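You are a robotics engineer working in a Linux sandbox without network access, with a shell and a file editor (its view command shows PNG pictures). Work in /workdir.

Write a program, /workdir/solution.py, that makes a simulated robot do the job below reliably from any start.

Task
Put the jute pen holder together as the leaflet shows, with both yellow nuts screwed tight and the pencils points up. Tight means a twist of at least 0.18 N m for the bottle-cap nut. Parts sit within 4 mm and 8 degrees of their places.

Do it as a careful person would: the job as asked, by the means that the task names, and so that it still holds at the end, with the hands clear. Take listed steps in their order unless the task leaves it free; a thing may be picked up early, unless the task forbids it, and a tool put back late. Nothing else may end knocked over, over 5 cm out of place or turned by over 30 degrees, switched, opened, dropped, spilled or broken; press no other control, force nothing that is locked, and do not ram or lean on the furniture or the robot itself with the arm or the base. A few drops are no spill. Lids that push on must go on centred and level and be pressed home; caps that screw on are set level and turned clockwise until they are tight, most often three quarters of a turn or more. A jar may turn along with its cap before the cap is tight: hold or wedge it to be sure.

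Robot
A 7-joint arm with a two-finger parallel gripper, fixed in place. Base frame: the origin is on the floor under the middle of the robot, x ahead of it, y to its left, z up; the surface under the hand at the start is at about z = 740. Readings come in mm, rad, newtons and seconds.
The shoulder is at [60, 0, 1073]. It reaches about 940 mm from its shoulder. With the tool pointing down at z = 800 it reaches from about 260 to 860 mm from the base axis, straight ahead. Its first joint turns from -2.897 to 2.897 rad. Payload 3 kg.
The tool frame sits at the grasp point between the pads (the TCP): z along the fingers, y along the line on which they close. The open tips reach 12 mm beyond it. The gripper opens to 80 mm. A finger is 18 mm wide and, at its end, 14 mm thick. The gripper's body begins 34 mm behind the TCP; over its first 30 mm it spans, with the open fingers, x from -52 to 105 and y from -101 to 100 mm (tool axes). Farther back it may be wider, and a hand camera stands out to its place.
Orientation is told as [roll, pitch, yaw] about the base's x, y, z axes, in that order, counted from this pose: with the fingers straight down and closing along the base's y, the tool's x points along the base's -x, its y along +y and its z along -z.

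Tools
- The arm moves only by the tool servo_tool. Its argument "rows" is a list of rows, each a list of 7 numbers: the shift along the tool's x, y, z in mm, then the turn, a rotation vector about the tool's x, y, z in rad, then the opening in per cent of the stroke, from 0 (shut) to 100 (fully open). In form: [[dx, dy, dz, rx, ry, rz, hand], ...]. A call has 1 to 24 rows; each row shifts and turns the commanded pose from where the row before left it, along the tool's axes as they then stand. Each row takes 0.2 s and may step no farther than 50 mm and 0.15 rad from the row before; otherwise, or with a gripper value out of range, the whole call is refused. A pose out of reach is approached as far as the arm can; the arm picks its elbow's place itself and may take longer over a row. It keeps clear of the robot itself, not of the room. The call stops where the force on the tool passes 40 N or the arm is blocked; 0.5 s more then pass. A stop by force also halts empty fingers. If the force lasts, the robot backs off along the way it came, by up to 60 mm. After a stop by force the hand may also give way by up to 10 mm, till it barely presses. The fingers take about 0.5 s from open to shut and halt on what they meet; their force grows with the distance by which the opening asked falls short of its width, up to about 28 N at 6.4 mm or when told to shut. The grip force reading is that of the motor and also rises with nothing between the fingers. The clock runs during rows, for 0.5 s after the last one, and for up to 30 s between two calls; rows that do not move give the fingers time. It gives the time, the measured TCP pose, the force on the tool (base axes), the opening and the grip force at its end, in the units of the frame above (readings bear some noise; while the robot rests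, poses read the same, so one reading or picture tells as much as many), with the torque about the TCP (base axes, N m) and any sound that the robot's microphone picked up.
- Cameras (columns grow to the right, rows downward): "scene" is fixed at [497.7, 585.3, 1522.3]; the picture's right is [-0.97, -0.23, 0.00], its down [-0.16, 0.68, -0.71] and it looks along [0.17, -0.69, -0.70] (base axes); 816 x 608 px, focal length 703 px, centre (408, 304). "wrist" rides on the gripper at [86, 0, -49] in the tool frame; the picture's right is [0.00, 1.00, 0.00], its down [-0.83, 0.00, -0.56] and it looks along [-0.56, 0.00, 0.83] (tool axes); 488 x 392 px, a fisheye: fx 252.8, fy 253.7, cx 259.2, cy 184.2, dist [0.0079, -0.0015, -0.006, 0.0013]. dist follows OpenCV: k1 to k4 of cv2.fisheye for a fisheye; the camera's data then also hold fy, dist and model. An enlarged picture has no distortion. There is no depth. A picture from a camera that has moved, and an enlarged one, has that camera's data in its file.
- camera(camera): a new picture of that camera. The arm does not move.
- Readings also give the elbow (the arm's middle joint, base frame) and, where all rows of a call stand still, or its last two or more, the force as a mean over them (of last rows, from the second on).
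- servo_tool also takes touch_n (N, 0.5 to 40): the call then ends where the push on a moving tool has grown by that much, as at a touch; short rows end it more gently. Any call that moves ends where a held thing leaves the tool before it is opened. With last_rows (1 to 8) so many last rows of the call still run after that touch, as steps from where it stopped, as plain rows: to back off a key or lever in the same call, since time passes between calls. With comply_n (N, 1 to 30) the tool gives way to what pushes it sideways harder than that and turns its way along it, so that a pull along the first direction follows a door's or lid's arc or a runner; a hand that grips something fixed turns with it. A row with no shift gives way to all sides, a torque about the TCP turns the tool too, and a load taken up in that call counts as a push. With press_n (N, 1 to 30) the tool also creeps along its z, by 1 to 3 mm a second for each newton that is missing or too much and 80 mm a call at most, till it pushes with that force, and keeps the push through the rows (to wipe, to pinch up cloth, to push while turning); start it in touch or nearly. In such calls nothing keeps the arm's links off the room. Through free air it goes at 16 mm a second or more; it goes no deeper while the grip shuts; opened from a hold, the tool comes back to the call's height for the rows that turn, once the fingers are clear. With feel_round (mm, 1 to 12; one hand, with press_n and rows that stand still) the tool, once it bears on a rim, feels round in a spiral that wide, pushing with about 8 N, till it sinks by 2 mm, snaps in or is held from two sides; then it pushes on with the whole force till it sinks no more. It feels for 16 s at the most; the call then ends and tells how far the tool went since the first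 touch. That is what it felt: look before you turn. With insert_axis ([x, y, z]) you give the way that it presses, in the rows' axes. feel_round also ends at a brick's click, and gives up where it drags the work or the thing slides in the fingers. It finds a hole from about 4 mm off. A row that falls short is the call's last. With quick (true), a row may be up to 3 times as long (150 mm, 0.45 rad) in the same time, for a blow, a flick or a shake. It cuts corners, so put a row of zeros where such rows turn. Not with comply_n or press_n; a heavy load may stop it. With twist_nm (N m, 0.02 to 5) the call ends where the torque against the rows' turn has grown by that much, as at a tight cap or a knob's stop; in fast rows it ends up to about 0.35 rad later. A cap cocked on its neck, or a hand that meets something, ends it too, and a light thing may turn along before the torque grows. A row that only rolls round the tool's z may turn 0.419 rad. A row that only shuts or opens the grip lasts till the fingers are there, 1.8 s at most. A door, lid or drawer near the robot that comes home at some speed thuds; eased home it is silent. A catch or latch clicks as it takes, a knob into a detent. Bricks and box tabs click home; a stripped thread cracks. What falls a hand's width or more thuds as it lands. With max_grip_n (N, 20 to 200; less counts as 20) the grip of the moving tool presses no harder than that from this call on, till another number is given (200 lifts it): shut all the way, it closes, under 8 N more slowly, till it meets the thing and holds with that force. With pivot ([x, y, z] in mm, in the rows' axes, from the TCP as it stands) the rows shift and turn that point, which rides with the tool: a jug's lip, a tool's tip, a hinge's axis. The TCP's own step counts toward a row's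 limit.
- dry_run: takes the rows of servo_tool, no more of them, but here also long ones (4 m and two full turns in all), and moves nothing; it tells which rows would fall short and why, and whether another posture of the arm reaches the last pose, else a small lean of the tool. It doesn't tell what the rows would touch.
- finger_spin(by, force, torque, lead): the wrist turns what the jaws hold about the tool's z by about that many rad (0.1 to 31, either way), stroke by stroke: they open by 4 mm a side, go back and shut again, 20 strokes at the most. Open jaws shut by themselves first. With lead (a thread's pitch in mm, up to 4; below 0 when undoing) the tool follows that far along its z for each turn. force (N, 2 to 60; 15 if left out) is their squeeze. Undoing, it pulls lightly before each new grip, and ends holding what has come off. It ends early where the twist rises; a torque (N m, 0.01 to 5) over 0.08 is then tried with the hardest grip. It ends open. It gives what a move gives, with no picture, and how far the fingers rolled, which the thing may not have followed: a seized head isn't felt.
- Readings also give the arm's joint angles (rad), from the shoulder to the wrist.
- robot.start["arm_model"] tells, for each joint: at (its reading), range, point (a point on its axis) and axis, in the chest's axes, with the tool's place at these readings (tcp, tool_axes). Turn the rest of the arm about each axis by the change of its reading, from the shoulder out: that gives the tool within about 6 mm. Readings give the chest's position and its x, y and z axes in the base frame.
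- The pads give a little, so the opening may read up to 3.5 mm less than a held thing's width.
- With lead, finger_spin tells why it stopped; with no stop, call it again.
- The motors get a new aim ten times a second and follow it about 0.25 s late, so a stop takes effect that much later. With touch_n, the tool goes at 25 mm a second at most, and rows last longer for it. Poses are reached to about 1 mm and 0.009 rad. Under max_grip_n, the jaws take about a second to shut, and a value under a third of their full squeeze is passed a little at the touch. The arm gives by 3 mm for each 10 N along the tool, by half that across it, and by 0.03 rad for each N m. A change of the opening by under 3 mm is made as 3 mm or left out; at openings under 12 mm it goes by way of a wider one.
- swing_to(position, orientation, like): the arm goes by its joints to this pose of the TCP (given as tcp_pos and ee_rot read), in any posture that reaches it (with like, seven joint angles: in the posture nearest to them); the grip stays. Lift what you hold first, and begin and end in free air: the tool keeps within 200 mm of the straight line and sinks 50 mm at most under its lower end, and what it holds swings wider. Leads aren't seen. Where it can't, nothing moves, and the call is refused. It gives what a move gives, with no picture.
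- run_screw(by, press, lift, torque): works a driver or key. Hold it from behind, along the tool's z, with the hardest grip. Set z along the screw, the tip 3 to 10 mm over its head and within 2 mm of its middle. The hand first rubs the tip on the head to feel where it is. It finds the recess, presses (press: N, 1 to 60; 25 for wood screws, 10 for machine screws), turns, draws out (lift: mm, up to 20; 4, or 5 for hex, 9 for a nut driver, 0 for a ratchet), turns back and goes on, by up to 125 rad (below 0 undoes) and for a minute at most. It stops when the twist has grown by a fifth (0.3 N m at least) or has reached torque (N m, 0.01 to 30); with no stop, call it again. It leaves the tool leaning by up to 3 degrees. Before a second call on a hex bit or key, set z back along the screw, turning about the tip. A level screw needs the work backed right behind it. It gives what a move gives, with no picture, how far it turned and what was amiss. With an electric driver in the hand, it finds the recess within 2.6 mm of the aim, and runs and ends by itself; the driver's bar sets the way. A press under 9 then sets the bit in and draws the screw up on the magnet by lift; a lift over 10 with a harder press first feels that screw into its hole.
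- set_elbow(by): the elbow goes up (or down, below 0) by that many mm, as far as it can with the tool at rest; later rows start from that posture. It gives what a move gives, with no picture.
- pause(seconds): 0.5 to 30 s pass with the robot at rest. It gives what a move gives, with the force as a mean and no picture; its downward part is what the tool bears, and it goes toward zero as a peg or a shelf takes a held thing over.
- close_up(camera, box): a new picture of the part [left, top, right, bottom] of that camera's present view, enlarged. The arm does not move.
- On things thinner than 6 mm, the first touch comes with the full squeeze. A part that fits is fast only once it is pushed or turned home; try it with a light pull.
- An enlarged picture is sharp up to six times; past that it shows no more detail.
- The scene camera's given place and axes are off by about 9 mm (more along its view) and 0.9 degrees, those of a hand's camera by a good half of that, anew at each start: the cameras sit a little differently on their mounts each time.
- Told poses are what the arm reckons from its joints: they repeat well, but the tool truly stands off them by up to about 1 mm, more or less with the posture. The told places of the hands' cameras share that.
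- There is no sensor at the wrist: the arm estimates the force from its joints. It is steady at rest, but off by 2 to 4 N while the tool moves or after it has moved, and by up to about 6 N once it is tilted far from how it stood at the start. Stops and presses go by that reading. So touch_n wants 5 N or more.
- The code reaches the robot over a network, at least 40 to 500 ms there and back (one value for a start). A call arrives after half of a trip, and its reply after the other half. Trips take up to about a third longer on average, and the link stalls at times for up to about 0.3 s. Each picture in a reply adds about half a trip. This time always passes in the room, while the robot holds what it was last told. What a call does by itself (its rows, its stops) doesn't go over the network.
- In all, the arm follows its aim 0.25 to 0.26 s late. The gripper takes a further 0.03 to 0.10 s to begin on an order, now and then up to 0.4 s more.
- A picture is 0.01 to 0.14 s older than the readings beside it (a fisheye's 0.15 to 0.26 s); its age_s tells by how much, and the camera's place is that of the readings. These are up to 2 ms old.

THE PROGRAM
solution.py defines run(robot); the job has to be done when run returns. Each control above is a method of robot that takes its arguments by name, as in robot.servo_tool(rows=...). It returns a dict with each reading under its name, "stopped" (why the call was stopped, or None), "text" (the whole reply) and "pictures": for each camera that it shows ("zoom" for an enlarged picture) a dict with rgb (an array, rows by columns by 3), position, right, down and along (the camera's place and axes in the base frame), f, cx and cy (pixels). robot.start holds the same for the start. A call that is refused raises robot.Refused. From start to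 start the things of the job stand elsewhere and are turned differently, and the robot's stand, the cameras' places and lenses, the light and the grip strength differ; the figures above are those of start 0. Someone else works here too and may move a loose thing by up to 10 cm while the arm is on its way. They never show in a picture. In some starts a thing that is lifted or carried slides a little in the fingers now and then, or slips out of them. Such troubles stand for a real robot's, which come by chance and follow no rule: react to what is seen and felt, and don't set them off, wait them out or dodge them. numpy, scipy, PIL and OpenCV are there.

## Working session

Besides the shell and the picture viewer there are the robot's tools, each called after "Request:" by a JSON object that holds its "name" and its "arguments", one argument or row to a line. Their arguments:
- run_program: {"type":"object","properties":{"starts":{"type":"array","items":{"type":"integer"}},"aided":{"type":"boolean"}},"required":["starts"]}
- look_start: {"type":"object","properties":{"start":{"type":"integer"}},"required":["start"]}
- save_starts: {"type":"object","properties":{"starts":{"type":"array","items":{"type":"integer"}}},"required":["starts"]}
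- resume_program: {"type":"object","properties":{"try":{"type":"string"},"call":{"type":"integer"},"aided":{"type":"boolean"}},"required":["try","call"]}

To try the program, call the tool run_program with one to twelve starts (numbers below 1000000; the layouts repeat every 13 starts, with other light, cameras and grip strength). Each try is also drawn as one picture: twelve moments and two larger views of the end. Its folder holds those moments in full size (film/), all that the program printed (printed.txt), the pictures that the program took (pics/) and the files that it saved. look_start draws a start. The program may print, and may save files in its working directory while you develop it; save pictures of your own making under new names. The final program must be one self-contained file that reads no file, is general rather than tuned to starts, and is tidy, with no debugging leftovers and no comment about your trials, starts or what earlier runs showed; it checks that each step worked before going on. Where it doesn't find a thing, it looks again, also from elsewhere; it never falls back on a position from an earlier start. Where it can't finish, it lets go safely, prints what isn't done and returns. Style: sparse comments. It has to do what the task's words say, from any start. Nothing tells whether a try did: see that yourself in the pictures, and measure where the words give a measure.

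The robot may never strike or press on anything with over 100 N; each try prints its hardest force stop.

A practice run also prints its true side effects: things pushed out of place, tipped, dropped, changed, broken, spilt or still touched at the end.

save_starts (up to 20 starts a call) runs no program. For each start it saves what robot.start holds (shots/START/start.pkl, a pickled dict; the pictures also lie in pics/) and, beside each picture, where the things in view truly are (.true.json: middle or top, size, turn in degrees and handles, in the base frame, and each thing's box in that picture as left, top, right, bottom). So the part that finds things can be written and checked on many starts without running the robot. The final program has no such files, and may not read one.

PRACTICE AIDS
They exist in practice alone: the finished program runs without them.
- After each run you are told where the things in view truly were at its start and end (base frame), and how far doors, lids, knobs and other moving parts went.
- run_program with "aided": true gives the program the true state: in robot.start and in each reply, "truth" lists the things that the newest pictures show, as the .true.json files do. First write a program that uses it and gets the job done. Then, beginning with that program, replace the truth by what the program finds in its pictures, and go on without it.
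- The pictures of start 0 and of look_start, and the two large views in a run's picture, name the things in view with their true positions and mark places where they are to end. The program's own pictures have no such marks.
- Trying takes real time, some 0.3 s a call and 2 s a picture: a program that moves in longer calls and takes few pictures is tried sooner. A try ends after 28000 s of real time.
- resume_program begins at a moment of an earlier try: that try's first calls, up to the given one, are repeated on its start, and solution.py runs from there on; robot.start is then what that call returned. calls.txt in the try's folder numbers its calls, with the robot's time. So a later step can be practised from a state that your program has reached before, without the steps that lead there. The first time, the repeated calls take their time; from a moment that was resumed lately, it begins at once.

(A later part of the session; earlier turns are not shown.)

```bash
cd /workdir && cat src/k_job.py
```

```text
# ---------------------------------------------------------------- the leaflet's steps

class Step:
    """A part, its seat on the base, and the heights at which it must pass something on its way down."""

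    def __init__(self, kind, seat, gates=(), play=1.3, host=None, drop=0, verb="fit", cost=0):
        self.kind, self.seat, self.gates = kind, seat, gates
        self.play, self.host, self.drop, self.verb, self.cost = play, host, drop, verb, cost
        self.attempts = self.detours = self.fumbles = self.turned = 0

    def __str__(self):
        return f"{self.verb} the {self.kind}"


def leaflet():
    tall, short = SLAB + TALL, SLAB + SHORT
    yoke, cross = SLAB + REEL, short + EARS - DIVIDER
    cans = {"tall can": (-CAN_X, tall), "short can": (CAN_X, short)}
    steps = [Step(kind, flat(cans[kind][0], ROW, SLAB), [(COLLAR_TOP, "base")]) for kind in ("short can", "tall can")]
    steps += [Step("reel", flat(s * STUD_X, ROW, SLAB), [(STUD_TOP, "base")], 1.0) for s in SIDES]
    steps += [Step("yoke", flat(0, ROW, yoke), [(tall, "tall can"), (short, "short can"), (STUD_TOP, "base")], 1.1)]
    for s in SIDES[::-1]:
        steps += [Step("nut", flat(s * STUD_X, ROW, yoke + YOKE + THREAD), [(STUD_TOP, "base")], 1.1),
                  Step("nut", flat(s * STUD_X, ROW, yoke + YOKE), verb="tighten")]
    for paint, host, layer in (("red", "tall can", 0), ("green", "short can", 0),
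                               ("green", "tall can", 1), ("red", "short can", 1)):
        (u, top), height = cans[host], yoke + YOKE + layer * BANGLE
        steps.append(Step(paint + " bangle", flat(u, ROW, height), [(top, host)], 1.3, host, top - height - 14))
    slot = [(cross + DIVIDER, "orange divider"), (cross + DIVIDER / 2, "orange divider")]
    orange = Step("orange divider", flat(CAN_X, ROW, cross), [(short, "short can")], 1.3, "short can", 10)
    blue = Step("blue divider", flat(CAN_X, ROW, cross, np.pi / 2), slot, 0.8, "short can", 10)
    for step, checked in ((orange, [orange]), (blue, [orange, blue, orange])):
        steps += [step, *(Step(other.kind, other.seat, verb="straighten") for other in checked)]
    return steps + [Step(paint + " pencil", flat(i * HOLE_X, HOLE_Y, SLAB + 2), [(BLOCK_TOP, "base")], 2.0)
                    for i, paint in ((-1, "red"), (0, "yellow"), (1, "blue"))]


THREAD, PITCH = 3.0, 1.0
TIGHT, JAMMED, SHORT_STROKE = 0.23, 1.3, 0.55
SQUEEZE = 14
# sideways tries for a part that meets something, in units of the play: towards the camera and across
NUDGES = np.array([(0, 0), (0, 0), (1, 0), (-1, 0), (2, 0), (-2, 0), (0, 1), (0, -1), (3.5, 0), (-3.5, 0)])


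class Job:
    def __init__(self, robot):
        self.arm = Arm(robot)
        self.eyes = Eyes(self.arm)
        self.world = World(740.0)
        self.mover = Mover(self.arm, self.eyes, self.world)
        self.scout = Scout(self.arm, self.eyes, self.mover, self.world)
        self.left, self.skipped, self.fitted_by = leaflet(), [], {}
        self.surveyed = False
        self.grasp = None   # how the held part was taken
        self.chances = 0    # tries left with this grip
        self.astray = None  # a part whose place is in doubt
        self.shaken = []    # fitted parts that a mishap may have upset

    def targets(self, thing, steps):
        return [Target(self.arm.kin, self.world, thing, step) for step in steps]

    def stopovers(self, thing, *attitudes):
        """Where a part can be left to get a better grip on it: upright if possible, else lying, else as given."""
        world, kind = self.world, thing.kind
        spot, sky, to_base = world.free_spot(thing, self.arm.kin.shoulder), world.skyline(thing), world.base.pose.inv()
        found = [Step(kind, to_base * self.scout.frame.up(16))] if kind == "yoke" else []
        steady = [rest.R for rest, _ in rests(kind)[:1 if kind.endswith(("yoke", "pencil")) else 2]]
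        for rank, attitude in enumerate(steady + list(attitudes)):
            alike, cost = len(grasps(kind)[1]) > 2 and attitude[2, 2] > 0.999, 12 * rank + 8 * (kind == "yoke")
            for yaw in ROUND[::36 if alike else 5]:
                turn = rot(EZ * yaw) @ attitude
                points = part(kind, Pose(R=turn)).points()
                place = spot - (*points[:, :2].mean(0), points[:, 2].min() - 0.5)
                if kind != "yoke" or sky.headroom(points + place) > 0:
                    found.append(Step(kind, to_base * Pose(place, turn), drop=12, cost=cost))
        return found

    # ------------------------------------------------------------ taking

    def plan(self, thing, *steps, rough=False):
        return plan_move(self.arm.kin, self.world, thing, self.targets(thing, steps), rough)

    def plan_aside(self, thing, rough=False):
        return self.plan(thing, *self.stopovers(thing), rough=rough)

    def blockers(self, thing):
        """The loose parts that keep the hand from a part, the likeliest first."""
        world = self.world
        loose, world.loose = world.loose, [thing]
        plan = self.plan(thing) or self.plan(thing, rough=True)
        world.loose = loose
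        room = {other: clearance(HAND + fingers(plan[1].opening), plan[1].pose, other.points())
                for other in loose if plan and other is not thing}
        return sorted((other for other in room if room[other] < 5), key=room.get)

    def choose(self, things, step):
        """A part with a grasp and a stance to take it in, and whether it can go straight to its seat; or None."""
        side = self.world.base.pose.R[:, 0] * step.seat.p[0]
        things = sorted(things, key=lambda thing: -thing.pose.p @ side)
        awkward = []
        for thing in things:
            plan = self.plan(thing, step)
            if plan and (sum(p.cost for p in plan) < 11 or step.detours or step.kind.endswith(("yoke", "pencil"))):
                return thing, *plan, True
            awkward += [(thing, *plan, True)] if plan else []
        for thing in things:
            plan = self.plan_aside(thing)
            if not plan and not awkward and step.fumbles < 3:
                step.fumbles += 1
                plan = (step.detours and self.plan_aside(thing, rough=True)) or self.plan(thing, rough=True)
            if plan:
                return thing, *plan, False
        if awkward:
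            return awkward[0]
        for other in self.blockers(things[0]):
            plan = self.plan_aside(other)
            if plan:
                return other, *plan, False
        return None

    def doubt(self, thing):
        self.world.loose.remove(thing)
        self.astray = thing

    def hover(self, thing, stance, sure):
        """Goes over a part and looks at it. Gives the pose to grip it in, or None if it is not there."""
        tips = stance.pose([(x, y * stance.opening / 2, 12) for x in (-9, 9) for y in SIDES])[:, 2].min()
        for gap in (32, 26, 20, 14):
            above = stance.pose.moved(way_out(stance.pose) * (thing.points()[:, 2].max() + gap - tips))
            if self.arm.kin.solve(above, stance.joints) is not None:
                break
        self.mover.travel(above, stance.joints, stance.opening)
        seen = self.scout.revisit(thing, sure)
        if not seen:
            return None
        before, thing.pose = thing.pose, seen.pose
        return thing.pose * before.inv() * stance.pose

    def descend(self, pose):
        arm, out = self.arm, way_out(pose)
        self.mover.go(pose.moved(out * ((arm.pose.p - pose.p) @ out - 18)), step=9, rest=1)
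        arm.move(*(pose.moved(out * gap) for gap in (4.5, 3, 1.5, 0)), step=4, free=False, touch_n=8)
        if np.linalg.norm(arm.pose.p - pose.p) > 3.5:
            self.world.mishaps.append(pose)
            raise Setback("the hand met something on its way down")

    def close_on(self, width, **limit):
        arm, opening = self.arm, self.arm.opening
        arm.grip(width - SQUEEZE, **limit)
        if not arm.holds() or arm.width > width + 4:
            arm.grip(opening)
            raise Setback("the grip missed")

    def withdraw(self, height):
        start = self.arm.pose
        self.mover.go(start.moved(way_out(start) * 20), step=7, rest=0, free=False)
        self.mover.go(start.moved(way_out(start) * height), step=15)

    def take(self, thing, grasp, pose, deeper, shift):
        arm, height = self.arm, (self.arm.pose.p - pose.p) @ way_out(pose)
        self.descend(pose.moved(-way_out(pose) * deeper))
        off = pose.inv()(arm.pose.p) * (1, 0, 1)
        self.close_on(grasp.width)
        self.world.loose.remove(thing)
        self.grasp, self.mover.held = grasp, thing.at(Pose(-off) * grasp.pose.inv())
        if np.any(shift):
            self.mover.go(arm.pose.up(1), pose.moved(shift + EZ), step=5)
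        self.withdraw(height)

    def dislodge(self, thing):
        """Draws a part that cannot be gripped into the open, provided that it has just been measured."""
        arm = self.arm
        stance = thing is self.scout.confirmed and plan_drag(arm.kin, self.world, thing)
        if not stance:
            self.doubt(thing)
            raise Setback(f"the {thing.kind} cannot be gripped where it is")
        self.mover.travel(stance.pose.up(50), stance.joints)
        self.doubt(thing)
        arm.grip(0)
        arm.feel(stance.pose.up(-5), 2.5, 6)
        arm.move(arm.pose.up(-2), arm.pose.up(-2).moved(stance.exit), step=4, touch_n=16)
        self.withdraw(50)

    def fetch(self, step):
        things = [thing for thing in self.world.loose if thing.kind == step.kind]
        if not things:
            return self.scout.search(step.kind, self.scout.frame((0, -150, 0)))
        choice = self.choose(things, step)
        if not choice:
            step.fumbles *= things[-1] is not self.scout.confirmed
            return self.dislodge(things[-1])
        thing, grasp, stance, direct = choice
        pose = self.hover(thing, stance, self.scout.sure)
        if pose is None:
            self.doubt(thing)
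        elif np.linalg.norm(pose.p - stance.pose.p) < 4 and angle_between(pose, stance.pose) < 0.06:
            self.chances = 3 if direct else 0
            self.take(thing, grasp, pose, 3 * (step.fumbles > 1), stance.exit)
            step.fumbles = 0

    # ------------------------------------------------------------ fitting

    def in_hand(self):
        return self.mover.held.at(self.arm.pose * self.mover.held.pose)

    def look_in_hand(self, view, others):
        """Measures how the part sits between the fingers; it may have slid."""
        held, across, up = self.mover.held, view.tool.R[:, 1], way_out(view.tool)
        thing = held.at(view.tool * held.pose)
        pads = Pose(view.tool(EZ * PAD), np.column_stack([np.cross(across, up), across, up]))
        if held.kind.endswith("can"):
            thing.solids = [solid.squashed(min(1, (view.width + 0.3) / 50)) for solid in held.solids]
        if held.kind == "yoke":
            seen, share = match(thing, [view], pads, (2, 0.4, 2, 0.015, 0.05, 0.015), others,
                                grid(6, i0=(9, 1), i2=(9, 1), i4=(0.18, 0.02)), step=1.0)
        else:
            # One camera tells little of depth, so a part is taken to have sunk straight down unless more shows.
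            seen, share = match(thing, [view], pads, (0.05, 0.4, 3, 0.01, 0.002, 0.01), others,
                                grid(6, i2=(12, 0.5)), (1.5, 1.0, 0.8), 1.0)

        def after_slide(sunk, turn):
            guess = thing.at(pads * Pose(-EZ * sunk, rot(EY * turn)) * pads.inv() * thing.pose)
            return match(guess, [view], pads, (5, 0.6, 5, 0.03, 0.1, 0.03), others,
                         grid(6, i0=(14, 1.4), i2=(14, 1.4), i4=(0.18, 0.02)), step=1.0)

        for least, slides in ((0.4, [(0, 0), (20, 0)]), (0.3, [(0, turn) for turn in (0.35, -0.35, 0.7, -0.7)])):
            if share < least:
                other, better = max(itertools.starmap(after_slide, slides), key=lambda pair: pair[1])
                if better > share + 0.2:
                    seen, share = other, better
        if share > 0.2:
            held.pose = view.tool.inv() * seen.pose
        elif self.chances >= 0:
            raise Setback(f"the {held.kind} does not sit in the hand as it should")

    def look_at_load(self, focus, margin):
        """A close-up of the held part and of these points."""
        points = self.in_hand().points()
        points = points[points[:, 2] < max(self.arm.pose.p[2] + 12, points[:, 2].min() + 10)][::20]
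        view = self.eyes.zoom(np.vstack([points, focus]), margin)
        self.look_in_hand(view, self.world.around(np.reshape(focus, (-1, 3)).mean(0)))
        return view

    def sight(self, step, gate):
        """Looks at the part and at what it has to pass; gives the latter's offset from its place."""
        world, (height, name) = self.world, gate
        mate, focus = world.mounted(name), world.base.pose((*step.seat.p[:2], height))
        view = self.look_at_load(focus, 22)
        turn = 0.03 if name.endswith("divider") else 0.002
        seen, share = match(mate, [view], Pose(focus), (1.0, 1.0, 0.6, turn / 2, turn / 2, turn),
                            [self.in_hand(), *world.around(focus, mate)],
                            grid(6, i0=(3.5, 0.5), i1=(3.5, 0.5)), (1.5, 1.0, 0.8), 1.0)
        return ((seen.pose * mate.pose.inv())(focus) - focus) * (1, 1, 0) * (share > 0.25)

    def tool_at(self, step, stance, height, offset=(0, 0, 0)):
        """The tool's pose that holds the part over its seat with its foot at that height above the table."""
        seat = (self.world.base.pose * step.seat).up(height - step.seat.p[2]).moved(offset)
        return seat * Pose(R=rot(EZ * stance.spin)) * self.mover.held.pose.inv()

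    def foot(self):
        return self.in_hand().pose.p[2] - self.world.table

    def check_hold(self, step, stance):
        """The stance was chosen for a certain hold; it may leave no room once the part has slid."""
        moved = self.mover.held.pose * self.grasp.pose
        shift, turn = np.linalg.norm(moved.p), np.linalg.norm(rotvec(moved.R))
        now = Stance(self.tool_at(step, stance, step.seat.p[2] + stance.lift + 2), stance.spin, 0)
        changed = shift > 3 or turn > 0.04
        if turn > 0.16 or (changed and not self.targets(self.in_hand(), [step])[0].admits(now, self.grasp.width)):
            self.chances *= step.kind != "yoke" or turn < 0.16
            raise Setback(f"the {step.kind} has slid in the fingers")

    def note_touch(self, height):
        """A part that has met a gate has its foot at that height, which tells how far it is from the camera."""
        pose, error = self.in_hand().pose, height - self.foot()
        ray = unit(pose.p - self.arm.pose(EYE))
        if 0.8 < abs(error) < 9:
            self.mover.held.pose = self.arm.pose.inv() * pose.moved(ray * error / min(ray[2], -0.5))

    def nudges(self, step, reach):
        toward = unit((self.arm.pose(EYE) - self.in_hand().pose.p) * (1, 1, 0))
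        return step.play * NUDGES[np.abs(NUDGES).max(1) <= reach] @ (toward, np.cross(EZ, toward))

    def pass_gate(self, step, stance, gate, depth):
        """Brings the part through a gate; gives the offset at which it went."""
        mover, height = self.mover, gate[0]
        for nudge in self.nudges(step, 4):
            offset = self.sight(step, gate) + nudge
            self.check_hold(step, stance)
            for gap in (6, 3):
                if self.foot() > height + gap + 1 or gap == 3:
                    mover.go(self.tool_at(step, stance, height + gap, offset), step=6)
            before = mover.held.pose
            mover.feel(self.tool_at(step, stance, depth, offset), 1.5, 6)
            if self.foot() < height - 3.2:
                self.look_at_load(self.in_hand().pose.p, 15)
                if self.foot() < height - 3.2 and angle_between(before, mover.held.pose) < 0.035:
                    return offset
            elif step.kind != "yoke":
                self.note_touch(height)
            mover.go(self.arm.pose.up(max(2, height + 9 - self.foot())), step=5)
        raise Setback(f"the {step.kind} does not pass the {gate[1]}")

    def lower(self, step, stance):
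        """Brings the part from above into its seat, or as near to it as the hand can follow."""
        mover, offset, end = self.mover, np.zeros(3), step.seat.p[2] + stance.lift
        for gate in step.gates:
            if self.foot() > gate[0] + 20:
                mover.go(self.tool_at(step, stance, gate[0] + (15 if gate is step.gates[0] else 8), offset), step=6)
            offset = self.pass_gate(step, stance, gate, max(gate[0] - 7, end + 1))
        if not step.gates:
            mover.go(self.tool_at(step, stance, end + 25), step=6)
        line = self.arm.pose
        for nudge in self.nudges(step, 1):
            if nudge.any():
                mover.go(line.moved(nudge).up(self.arm.pose.p[2] + 3 - line.p[2]), step=3)
            if self.foot() > end + 9:
                mover.feel(self.arm.pose.up(end + 4 - self.foot()), 4, 8, 0)
            mover.feel(self.arm.pose.up(end - (stance.lift == 0) - self.foot()), 1.5, 6)
            if self.foot() < end + (3.5 if step.gates else 6):
                return
        if self.chances > 1 and step.gates:
            raise Setback(f"the {step.kind} sticks on its way down")

    def place(self, step, stance):
        """Takes the held part to a seat and lets it go there."""
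        arm, mover, world = self.arm, self.mover, self.world
        entry = step.gates[0][0] if step.gates else step.seat.p[2] + stance.lift
        mover.carry(self.tool_at(step, stance, entry + 42), stance.joints)
        view = self.look_at_load(world.base.points()[::200] if step.gates else self.in_hand().pose.p, 10)
        if step.gates and not self.scout.locate_base(view, 8, self.in_hand()):
            self.scout.find_base()
            raise Setback("the base was not where it had been")
        self.check_hold(step, stance)
        self.lower(step, stance)
        top, mover.held = self.in_hand().points()[:, 2].max(), None
        thing = part(step.kind, world.base.pose * step.seat * Pose(R=rot(EZ * stance.spin)))
        arm.grip(max(stance.opening, 13))
        return thing, max(top + 35 - arm.pose.p[2], 45)

    def easy_attitude(self):
        """About as the part is held now, with the jaws nearly level; the yoke must not be left on its edge."""
        across, thing = self.arm.pose.R[:, 1], self.in_hand()
        slope = np.arcsin(across[2])
        wanted = np.copysign(np.clip(abs(slope), 0.3 * (thing.kind == "yoke"), 0.35), slope)
        return rot(unit(np.cross(across, EZ)) * (wanted - slope)) @ thing.pose.R

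    def deliver(self, step):
        """Takes the held part to its seat or, when this grip is spent, to a stopover."""
        self.chances -= 1
        if self.chances < 0:
            self.look_at_load(self.in_hand().pose.p, 15)
        thing, self.grasp.pose = self.in_hand(), self.mover.held.pose.inv()
        stance = self.chances >= 0 and plan_put(self.targets(thing, [step]), self.grasp)
        stance = stance or plan_put(self.targets(thing, self.stopovers(thing, self.easy_attitude())), self.grasp)
        if not stance:
            self.chances = 1
            raise Setback(f"there is no way to put the {thing.kind} down")
        thing, height = self.place(stance.step, stance)
        step.detours += 1
        if stance.step is step or np.sin(2 * thing.pose.lean) > 0.02:
            self.astray = thing
        else:
            self.world.loose.append(thing)
        self.withdraw(height)

    def inspect(self, thing):
        """Looks at a seat; gives the part as seen in or above it, or None."""
        centre = middle(thing)
        view = self.eyes.zoom(np.vstack([thing.points()[::20], centre + EZ * 20]), 15)
        others = self.world.around(centre, thing)
        if thing.kind.endswith("divider"):
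            thing.pose = Pose(thing.pose.p, self.scout.settle(thing, [view], 14)[0].pose.R)
        seen, share = match(thing, [view], Pose(centre), (1.2, 1.2, 6, 0.04, 0.04, 0.04), others,
                            grid(6, i0=(2, 1), i1=(2, 1), i2=(8, 0.7)), step=1.0)
        return seen if share > (0.45 if thing.solids[0].paint in CLOSE_TO_WOOD else 0.27) else None

    def verify(self, thing, step):
        """Whether a part is in its seat, and how it was seen. If need be, looks at the base and from other sides."""
        for turn in (None, 0, 70):
            if turn is not None:
                self.scout.face(thing, turn)
                if not self.scout.locate_base(self.eyes.zoom(self.world.base.points()[::200], 10), 8, thing):
                    self.scout.find_base()
            thing.pose = self.world.base.pose * step.seat
            seen = self.inspect(thing)
            off = middle(seen) - middle(thing) if seen else EZ * 99
            low = off[2] < 2.2 or step.verb != "tighten"
            if low and np.linalg.norm(off) < 4 and angle_between(seen.pose, thing.pose) < 0.12:
                return True, seen
        return False, seen

    def trace(self, step):
        """Finds out what has become of a part that is out of the hand; tells whether it is in its seat."""
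        thing, near = part(step.kind, self.world.base.pose * step.seat), middle(self.astray)
        close = self.astray.kind == step.kind and np.linalg.norm((near - middle(thing))[:2]) < 50
        seated, seen = self.verify(thing, step) if close else (False, None)
        if seated:
            self.world.fitted.append(thing)
            self.fitted_by[step.kind] = step
        elif seen:
            self.world.loose.append(seen)
        else:
            self.scout.search(self.astray.kind, near)
        self.astray = None
        return seated

    def reopen(self, thing):
        """Puts the step of a fitted part back on the list; it begins with a look at the seat."""
        self.world.fitted.remove(thing)
        self.left.insert(0, self.fitted_by[thing.kind])
        self.astray = thing
        self.scout.face(thing, 0)

    def straighten(self, step):
        """A divider lies loose on the rim. Tells whether it is square to the base, and else turns it back."""
        thing, seat = self.world.mounted(step.kind), self.world.base.pose * step.seat
        seen = self.scout.revisit(thing, 0.35)
        if not seen:
            step.detours += 1
            self.scout.face(thing, 70 * (step.detours - 1))
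            raise Setback(f"the {step.kind} is not to be seen")
        thing.pose = seen.pose
        if abs(np.sin(thing.pose.yaw - seat.yaw)) < 4 * DEG:
            return True
        plan = self.plan(thing, step)
        pose = plan and self.hover(thing, plan[1], 0.35)
        if not pose:
            raise Setback(f"the {step.kind} cannot be gripped where it is")
        self.descend(pose)
        self.close_on(plan[0].width)
        skew = np.arctan(np.tan(thing.pose.yaw - seat.yaw))
        self.mover.go(self.arm.pose.turned(-skew, thing.pose.p), turn=0.03)
        thing.pose = thing.pose.turned(-skew, thing.pose.p)
        self.arm.grip(max(plan[1].opening, 13))
        self.withdraw(50)
        return False

    # ------------------------------------------------------------ screwing

    def stroke(self, home, stance, axis, testing):
        """Grips the nut, turns it and lets go. A testing stroke begins slowly and tells whether the nut is tight."""
        arm = self.arm

        def arc(end, step, press=0):
            start = angle_between(home, arm.aim)
            angles = np.linspace(start, end, int(abs(end - start) / step) + 2)[1:]
            return [home.turned(-angle, axis).up(-press) for angle in angles]

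        if angle_between(home, arm.pose) > 0.05:
            self.mover.go(*arc(0, 0.145), turn=0.149, rest=1)
        if np.linalg.norm((arm.pose.p - home.p)[:2]) > 0.9:
            self.mover.go(home, rest=1)
        self.close_on(30, max_grip_n=30)
        tight = testing and not arm.move(*arc(0.3, 0.03), rest=0, free=False, twist_nm=TIGHT)
        # The hand springs back after a stop, so it always goes on clockwise, with the pads slipping if need be.
        self.mover.go(*arc(SHORT_STROKE if tight else stance.stroke, 0.06 if tight else 0.145, press=1),
                      turn=0.149, rest=0, free=False, twist_nm=JAMMED)
        arm.grip(stance.opening, max_grip_n=200)
        return tight

    def tighten(self, step):
        """Turns the last nut down its stud till it has stood up to the test twist twice running."""
        nut, seat = self.world.fitted[-1], self.world.base.pose * step.seat
        stance = plan_strokes(self.arm.kin, self.world, nut, seat)
        if not stance:
            raise Setback("there is no room to turn the nut")
        stance.pose = nut.pose * seat.inv() * stance.pose
        home = self.hover(nut, stance, 0.35)
        if home is None:
            self.scout.find_base()
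            if step.attempts > 1 and not step.turned:
                self.reopen(nut)
            raise Setback("the nut is not to be seen on its stud")
        self.descend(home)
        full, passed = THREAD / PITCH * 2 * np.pi, 0
        while passed < 2:
            if step.turned > 2 * full:
                step.turned = 1.5 * full
                raise Setback("the nut does not come tight")
            passed = passed + 1 if self.stroke(home, stance, nut.pose.p, step.turned > 1.02 * full) else 0
            angle = SHORT_STROKE if passed else stance.stroke
            sunk = PITCH * np.clip(full - step.turned, 0, angle) / (2 * np.pi)
            step.turned, home, nut.pose = step.turned + angle, home.up(-sunk), nut.pose.up(-sunk)
        step.turned = full
        self.withdraw(50)
        self.scout.locate_base(self.eyes.zoom(self.world.base.points()[::200], 10), 8)
        if not self.verify(nut, step)[0]:
            raise Setback("the nut is not down on the yoke")
        return True

    # ------------------------------------------------------------ the whole job

    def do(self, step):
        """One attempt at a step; tells whether it is done."""
        if not self.surveyed:
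            self.scout.survey()
            self.surveyed = True
        if step.verb == "tighten":
            return self.tighten(step)
        if step.verb == "straighten":
            return self.straighten(step)
        if not self.mover.held and not self.astray:
            if self.shaken:
                self.reopen(self.shaken.pop())
                return False
            self.fetch(step)
        if self.mover.held:
            self.deliver(step)
        return bool(self.astray) and self.trace(step)

    def recover(self):
        """Gets the hand clear after a setback, and notes a part that it has lost."""
        arm, mover, fitted = self.arm, self.mover, self.world.fitted
        if all(thing.kind != "yoke" for thing in fitted):
            self.shaken = [thing for thing in fitted if thing.kind.endswith("can")]
        if mover.held and not arm.gripping:
            self.astray, mover.held = self.in_hand(), None
            arm.grip(self.grasp.width + 8)
        elif arm.gripping and not mover.held:
            arm.grip(arm.width + 8)
        points = arm.pose(mover.outline())
        rise = np.clip(25 - self.world.skyline().headroom(points), 0, 130)
        if rise > 1:
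            arm.move(arm.pose.moved(way_out(arm.pose) * rise), step=5, touch_n=12)

    def attempt(self, step):
        self.scout.sure = max(0.58 - 0.008 * step.attempts, 0.43)
        step.attempts += 1
        try:
            if self.do(step):
                self.left.remove(step)
                self.world.mishaps.clear()
        except Exception as setback:
            print(f"Trying to {step}: {setback}.")
            self.recover()

    def assemble(self):
        """Attempts each step till it is done or there is no more hope."""
        while self.left and self.scout.searches < 6:
            step = self.left[0]
            if step.attempts < (40 if step.verb == "fit" else 16):
                self.attempt(step)
            elif step.verb == "straighten":
                self.skipped.append(self.left.pop(0))
            else:
                break

    def stand_back(self):
        """Puts down whatever is still in the hand, and lifts the hand clear."""
        arm = self.arm
        try:
            if self.mover.held:
                self.chances = 0
                self.deliver(self.left[0])
        except Exception as setback:
            print(f"Trying to put a part down: {setback}.")
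        if arm.gripping:
            arm.move(arm.pose.up(self.world.table - arm.pose.p[2]), step=5, touch_n=6)
            arm.grip(arm.width + 14)
        arm.move(arm.pose.up(60), step=5, touch_n=12)


def run(robot):
    job = Job(robot)
    for stage in (job.assemble, job.stand_back):
        try:
            stage()
        except robot.Refused as refusal:
            print(f"The robot refused a move: {refusal}.")
    undone = ", ".join(map(str, job.skipped + job.left))
    print(f"Not done: {undone}." if undone else "The pen holder is assembled.")
```

```bash
cd /workdir && cat t_gate.py && cat src/f_arm.py && cat src/i_move.py && cat an.py
```

```text
import glob,re,collections,numpy as np
num=lambda s:np.array([float(x) for x in re.findall(r'-?\d+\.?\d*',s)])
C=collections.defaultdict(list); seqs=[]
for d in sorted(glob.glob('runs/0[3-9]*_start*/log.txt'))+sorted(glob.glob('runs/02[3-9]*_start*/log.txt')):
    kind=None;t=[]
    for l in open(d):
        if '=== STEP' in l: kind=l.split(' the ')[1].split(' [')[0]
        if 'touch error' in l: t.append(float(l.split()[-1]))
        if 'passed foot' in l or 'does not pass' in l:
            C[kind.split()[-1] if 'divider' not in kind else kind].append(len(t))
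            if len(t)>1 or (t and 'pencil' in kind): seqs.append((d[5:-8],kind,t))
            t=[]
for k,v in C.items(): print(k,len(v),sorted(collections.Counter(v).items()))
for s in seqs: print(*s)


# ---------------------------------------------------------------- arm and cameras

class Arm:
    def __init__(self, robot):
        self.robot, self.reading = robot, robot.start
        self.kin = Kinematics(robot.start)
        self.aim = self.pose
        self.opening = 80.0

    @property
    def pose(self):
        return reading_pose(self.reading)

    @property
    def joints(self):
        return np.array(self.reading["joint angles"])

    @property
    def width(self):
        return self.reading["grip_width"]

    @property
    def gripping(self):
        return self.reading["grasp_force"] > 2 and self.width > 1.2

    def rows(self, poses, step, turn):
        rows, last = [], self.aim
        for pose in poses:
            spin = rotvec(last.R.T @ pose.R)
            n = int(np.ceil(max(np.linalg.norm(pose.p - last.p) / step, np.linalg.norm(spin) / turn, 1e-9)))
            for i in range(n):
                shift = (pose.p - last.p) / n @ last.R @ rot(spin * i / n)
                rows.append([*map(float, shift), *map(float, spin / n), self.opening / 0.8])
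            last = pose
        return rows

    def send(self, rows, **guard):
        for i in range(0, len(rows), 24):
            self.reading = self.robot.servo_tool(rows=rows[i:i + 24], **guard)
            if self.reading["stopped"]:
                return False
        return True

    def still(self, count):
        return [[0, 0, 0, 0, 0, 0, self.opening / 0.8]] * count

    def holds(self):
        """A soft thing gives in the grip, so a slack grip is read a second time."""
        if not self.gripping:
            self.grip(self.opening)
        return self.gripping

    def false_alarm(self):
        return "left the tool" in (self.reading["stopped"] or "") and self.holds()

    def move(self, *poses, step=40, turn=0.14, rest=2, free=True, **guard):
        """Straight through the poses. A free move ends in the air, where the reading shows the aim."""
        for _ in range(4):
            done = self.send(self.rows(poses, step, turn) + self.still(rest), **guard)
            self.aim = self.pose if free or not done else poses[-1]
            if not self.false_alarm():
                break
            poses = poses[np.argmin([np.linalg.norm(pose.p - self.aim.p) for pose in poses]):]
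        return done

    def feel(self, pose, step, push, rest=1):
        """Towards a pose till the push has grown by so much."""
        return self.move(pose, step=step, rest=rest, free=False, touch_n=push)

    def grip(self, opening, **limit):
        self.opening = float(np.clip(opening, 0, 80))
        for _ in range(3):
            if self.send(self.still(2), **limit):
                break
            self.aim = self.pose

    def swing(self, pose, joints):
        angles = Rotation.from_matrix(pose.R @ DOWN).as_euler("xyz")
        for _ in range(4):
            try:
                self.reading = self.robot.swing_to(position=pose.p.tolist(), orientation=angles.tolist(),
                                                   like=[float(q) for q in joints])
            except self.robot.Refused:
                return False
            self.aim = self.pose
            if not self.false_alarm():
                break
        self.send(self.still(1))
        self.aim = self.pose
        return True


class Eyes:
    """Takes pictures and corrects them for the wrist camera's mounting and colour cast."""

    def __init__(self, arm):
        self.arm, self.robot = arm, arm.robot
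        self.lens = View(self.robot.start["pictures"]["wrist"])
        self.mount, self.pictures = arm.pose.inv() * self.lens.told, 1
        self.correction = np.zeros(6)
        self.gains = 1 / LAMPLIGHT

    def camera(self, tool):
        return (tool * self.mount).nudged(self.correction)

    def correct(self, view):
        view.camera = view.told.nudged(self.correction)
        if view.dist is not None:
            view.clear = view.uncovered([view.hand])
        return view

    def wrist(self, picture):
        view = View(picture)
        view.rgb *= self.gains
        self.pictures += 1
        off = (self.arm.pose * self.mount).inv() * view.told
        self.mount = self.mount.nudged(np.r_[off.p, rotvec(off.R)] / self.pictures)
        view.tool, view.width = view.told * self.mount.inv(), self.arm.width
        view.hand = Thing("hand", PALM + fingers(view.width), view.tool)
        return self.correct(view)

    def wide(self):
        return self.wrist(self.robot.camera(camera="wrist")["pictures"]["wrist"])

    def zoom(self, points, margin):
        """A close-up of these points and of margin (mm) round them."""
        camera = self.camera(self.arm.pose)
        around = np.vstack([camera.R.T[:2], -camera.R.T[:2]]) * margin
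        uv = self.lens.project((np.reshape(points, (-1, 1, 3)) + around).reshape(-1, 3), camera)
        size = self.lens.rgb.shape[1::-1]
        low, high = np.clip(uv.min(0), 0, size), np.clip(uv.max(0), 0, size)
        if (high - low).min() < 12:
            return self.wide()
        reply = self.robot.close_up(camera="wrist", box=[float(v) for v in (*low, *high)])
        return self.wrist(reply["pictures"]["zoom"])

    def looking_at(self, point, axes, distance):
        """The tool's pose that shows the point from that far, clear of the fingers."""
        camera = self.camera(Pose(R=axes))
        return Pose(point - distance * camera.R @ rot(EX * 8 * DEG) @ EZ - camera.p, axes)


# ---------------------------------------------------------------- getting about

class Mover:
    """Takes the hand, and what it holds, from place to place without touching anything."""

    def __init__(self, arm, eyes, world):
        self.arm, self.kin, self.eyes, self.world = arm, arm.kin, eyes, world
        self.held = None

    def outline(self):
        """Points on the hand and its load, in the tool's frame."""
        points = [HAND_POINTS, *(solid.edges(EZ, 25)[0] for solid in fingers(self.arm.width))]
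        return np.vstack(points + ([self.held.points()[::7]] if self.held else []))

    def check_grip(self):
        if self.held and not self.arm.holds():
            raise Setback(f"the {self.held.kind} slipped out")

    def feel(self, *args):
        done = self.arm.feel(*args)
        self.check_grip()
        return done

    def go(self, *poses, **options):
        arm = self.arm
        unhindered = arm.move(*poses, **options) or "blocked" in (arm.reading["stopped"] or "")
        self.check_grip()
        if not unhindered or np.linalg.norm(arm.pose.p - poses[-1].p) > 6 or angle_between(arm.pose, poses[-1]) > 0.2:
            self.world.mishaps.append(poses[-1])
            raise Setback("the way was blocked")

    def raised(self, pose, joints, level, points):
        """The pose lifted till its lowest point is at that level, and moved in or out if the reach asks for it."""
        high = pose.up(max(0, self.world.table + level - pose(points)[:, 2].min()))
        outward = (high.p - self.kin.shoulder) * (1, 1, 0)
        for _ in range(40):
            if high.p[2] > pose.p[2] and self.kin.slack(high) < 3:
                high = high.moved(unit(outward) * 4 * np.sign(550 - np.linalg.norm(outward)))
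        return high, self.kin.solve(high, joints)

    def inward(self, pose, joints, distance):
        """The pose drawn towards the middle of the bench."""
        pose = pose.moved(unit((self.world.middle - pose.p) * (1, 1, 0)) * distance)
        return pose, None if joints is None else self.kin.solve(pose, joints)

    def margin(self, a, b, sky, points):
        """By how much a swing between two postures has more room than it needs. Near its ends it needs little."""
        share = np.linspace(0, 1, int(np.abs(b - a).max() / 0.05) + 2)
        rooms = np.array([min(sky.room(self.kin.forward(q)[0](points)), self.world.arm_room(self.kin.limbs(q)))
                          for q in a + np.outer(share, b - a)])
        return (rooms - np.minimum(12, np.minimum(rooms[0] + 50 * share, rooms[-1] + 50 * share[::-1]) - 1)).min()

    def route(self, goal, joints, sky, points):
        """Ways out from the hand's place and from the goal, between whose ends the arm can swing."""
        tops = [thing.points()[:, 2].max() - self.world.table for thing in self.world.loose]
        best, most = None, -12
        for detours in ((0, 0), (0, 110), (110, 0), (110, 110), (220, 220)):
            for level in range(int(max([50] + tops)) + 20, 340, 20):
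                ends = [self.raised(*end, level, points) for end in ((self.arm.pose, self.arm.joints), (goal, joints))]
                (first, a), (last, b) = (self.inward(*end, detour) for end, detour in zip(ends, detours))
                if a is None or b is None:
                    continue
                headroom = min(sky.headroom(pose.moved((end.p - pose.p) * share)(points))
                               for pose, (end, _) in zip((first, last), ends) for share in np.linspace(0, 1, 8))
                margin = min(headroom - 12, self.margin(a, b, sky, points)) if headroom > 0 else -99
                if margin > most + 1 or margin > 0:
                    best, most = ([ends[0][0], first], b, ends[1][0]), margin
                if margin > 0:
                    return best
        if not best:
            raise Setback("no free way was found")
        return best

    def swing(self, joints):
        """By the joints; a swing that bows out far goes in halves, so that its path is known."""
        arm = self.arm
        path = [self.kin.forward(q)[0] for q in np.linspace(arm.joints, joints, 13)]
        bow = np.array([pose.p for pose in path]) - np.linspace(path[0].p, path[-1].p, 13)
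        if bow[:, 2].min() < -35 or np.linalg.norm(bow, axis=1).max() > 130:
            self.swing((arm.joints + joints) / 2)
            path = path[6:]
        if not arm.swing(path[-1], joints):
            self.go(*path[1:])
        self.check_grip()
        if np.linalg.norm(arm.pose.p - path[-1].p) > 15:
            raise Setback("the way was blocked")

    def travel(self, goal, joints=None, opening=None):
        arm = self.arm
        joints = self.kin.posture(goal) if joints is None else self.kin.solve(goal, joints)
        self.world.mishaps.append(goal)
        if joints is None:
            raise Setback("a place is out of reach")
        sky, points, start = self.world.skyline(), self.outline(), arm.pose
        turn = rotvec(start.R.T @ goal.R)
        line = [Pose(start.p + (goal.p - start.p) * t, start.R @ rot(turn * t)) for t in np.linspace(0, 1, 12)]
        rooms = [sky.room(pose(points)) for pose in line]
        slight = np.linalg.norm((goal.p - start.p)[:2]) < 8 and np.linalg.norm(turn) < 0.05
        if np.abs(joints - arm.joints).max() > 0.5 or (min(rooms) < 12 and not slight):
            for _ in range(3):
                way_up, posture, over_goal = self.route(goal, joints, sky, points)
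                expected = self.kin.solve(way_up[-1], arm.joints)
                if np.linalg.norm(way_up[-1].p - arm.pose.p) > 3:
                    self.go(*way_up, step=30, rest=0)
                if expected is None or np.abs(expected - arm.joints).max() < 0.12:
                    break
            self.swing(posture)
            if np.linalg.norm(over_goal.p - arm.pose.p) > 20:
                self.go(over_goal, step=30, rest=0)
        arm.opening = arm.opening if self.held else opening or arm.opening
        self.go(goal, step=25)
        self.world.mishaps.remove(goal)

    def carry(self, goal, joints):
        """Takes a load round the front of the base rather than across the open cans."""
        world, start = self.world, self.arm.joints
        ends = world.base.pose.inv()([self.arm.pose.p, goal.p])
        across = (np.abs(np.linspace(*ends, 50)[:, :2]) < 85).all(1)
        for (u, v, _), share in zip(ends, (0.3, 0.8)):
            if v > -110 and across.any() and not across[[0, -1]].any():
                posture = start + (joints - start) * share
                corner = Pose(world.base.pose((np.sign(u) * 150, -110, ends[1, 2])), self.kin.forward(posture)[0].R)
                corner = corner.up(max(0, 20 - world.skyline().headroom(corner(self.outline()))))
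                if self.kin.solve(corner, posture) is not None and not world.ill_luck(corner):
                    self.travel(corner, posture)
        self.travel(goal, joints)

    def vantage(self, points, distance, turn=0, tilt=-10, *without):
        """Goes where the camera sees the points well, as nearly as may be from the given side."""
        points = np.reshape(points, (-1, 3))
        centre, sky, outline = points.mean(0), self.world.skyline(), self.outline()
        options = []
        for t, lean, far in itertools.product((0, 35, -35, 70, -70, 115, -115, 160), (-20, 0, 18), (0, 60, 130)):
            axes = tool_axes(self.kin.azimuth(centre) + t * DEG, lean * DEG)
            pose = self.eyes.looking_at(centre, axes, distance + far)
            if self.kin.slack(pose) > 10 and sky.room(pose(outline)) > 25:
                hidden = self.world.hidden(pose(EYE), points[::len(points) // 30 + 1], *without)
                cost = abs(wrap((t - turn) * DEG)) + abs(lean - tilt) / 40 + far / 80
                options.append((cost + 4 * hidden + 7 * self.world.ill_luck(pose), pose))
        for _, pose in sorted(options, key=lambda option: option[0]):
            joints = self.kin.posture(pose)
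            if joints is not None and self.world.arm_room(self.kin.limbs(joints)) > 15:
                return self.travel(pose, joints)
        raise Setback("a place cannot be looked at")
import sys,re
import numpy as np
num=lambda s:np.array([float(x) for x in re.findall(r'-?\d+\.?\d*',s)])
for r in sys.argv[1:]:
    print('#####',r); out=''; last=None; best={}
    def flush():
        global out,best
        for (c,k),(sh,e) in best.items(): out+=f' {k[:1] if k!=kind else ""}{int(sh*100)}'+(f'(e{e:.1f})' if e>1.6 else '')
        best={}
    for l in open(f'runs/{r}/log.txt'):
        if not l.startswith('['): continue
        c=int(l[1:5]); b=l[14:].strip()
        if b.startswith('fit '):
            k=b[4:].split(' sh ')[0].strip(); sh=float(b.split(' sh ')[1][:4])
            if best and c!=list(best)[0][0]: flush()
            last=(c,k) if sh>best.get((c,k),(-1,))[0]+(0.1 if (c,k) in best else 0) else None
            if last: best[last]=(sh,0)
            continue
        if b.startswith('truth err'):
            if last: e=np.linalg.norm(num(b.split('tilt')[0])); best[last]=(best[last][0],min(e,best[last][1] or 99))
            continue
        flush()
        if '=== STEP' in b: print(out); kind=b.split(' the ')[1].split(' [')[0]; out=f'{c:4d} {"TIGHTEN" if "tighten" in b else kind:14s}'
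        elif b.startswith('plan '): out+=' '+re.sub(r' w\d+ at.*tilt (\S+) pick.*rm (\S+) slack',r' t\1 rm\2 sl',b[5:])+':'
        elif b.startswith('put'): out+=' |put '+re.sub(r'.*\] (c\S+) .* rm (\S+) lift ',r'\1 rm\2 l',b)+':'
        elif b.startswith('move STOP') and 'touch' in b: out+=f' STOP{num(b)[2]:.0f}'
        elif b.startswith('passed'): out+=' >'
        elif b.startswith('lowered'): out+=' low'+b.split()[2]
        elif b.startswith('traced'): out+=' '+b.split()[1]
        elif b.startswith('STATE surveyed'): out=out[:19]
        elif b.startswith('twist'): out+=' '+b[6:]
        elif any(k in b for k in ('SETBACK','SEARCH','SOUND','stopped:','tight after','sideways','blockers','CONFIRM','planning','FORCED','touch error')): out+=' <'+b[:130 if 'CONFIRM' in b else 70]+'>'
    flush(); print(out)
```

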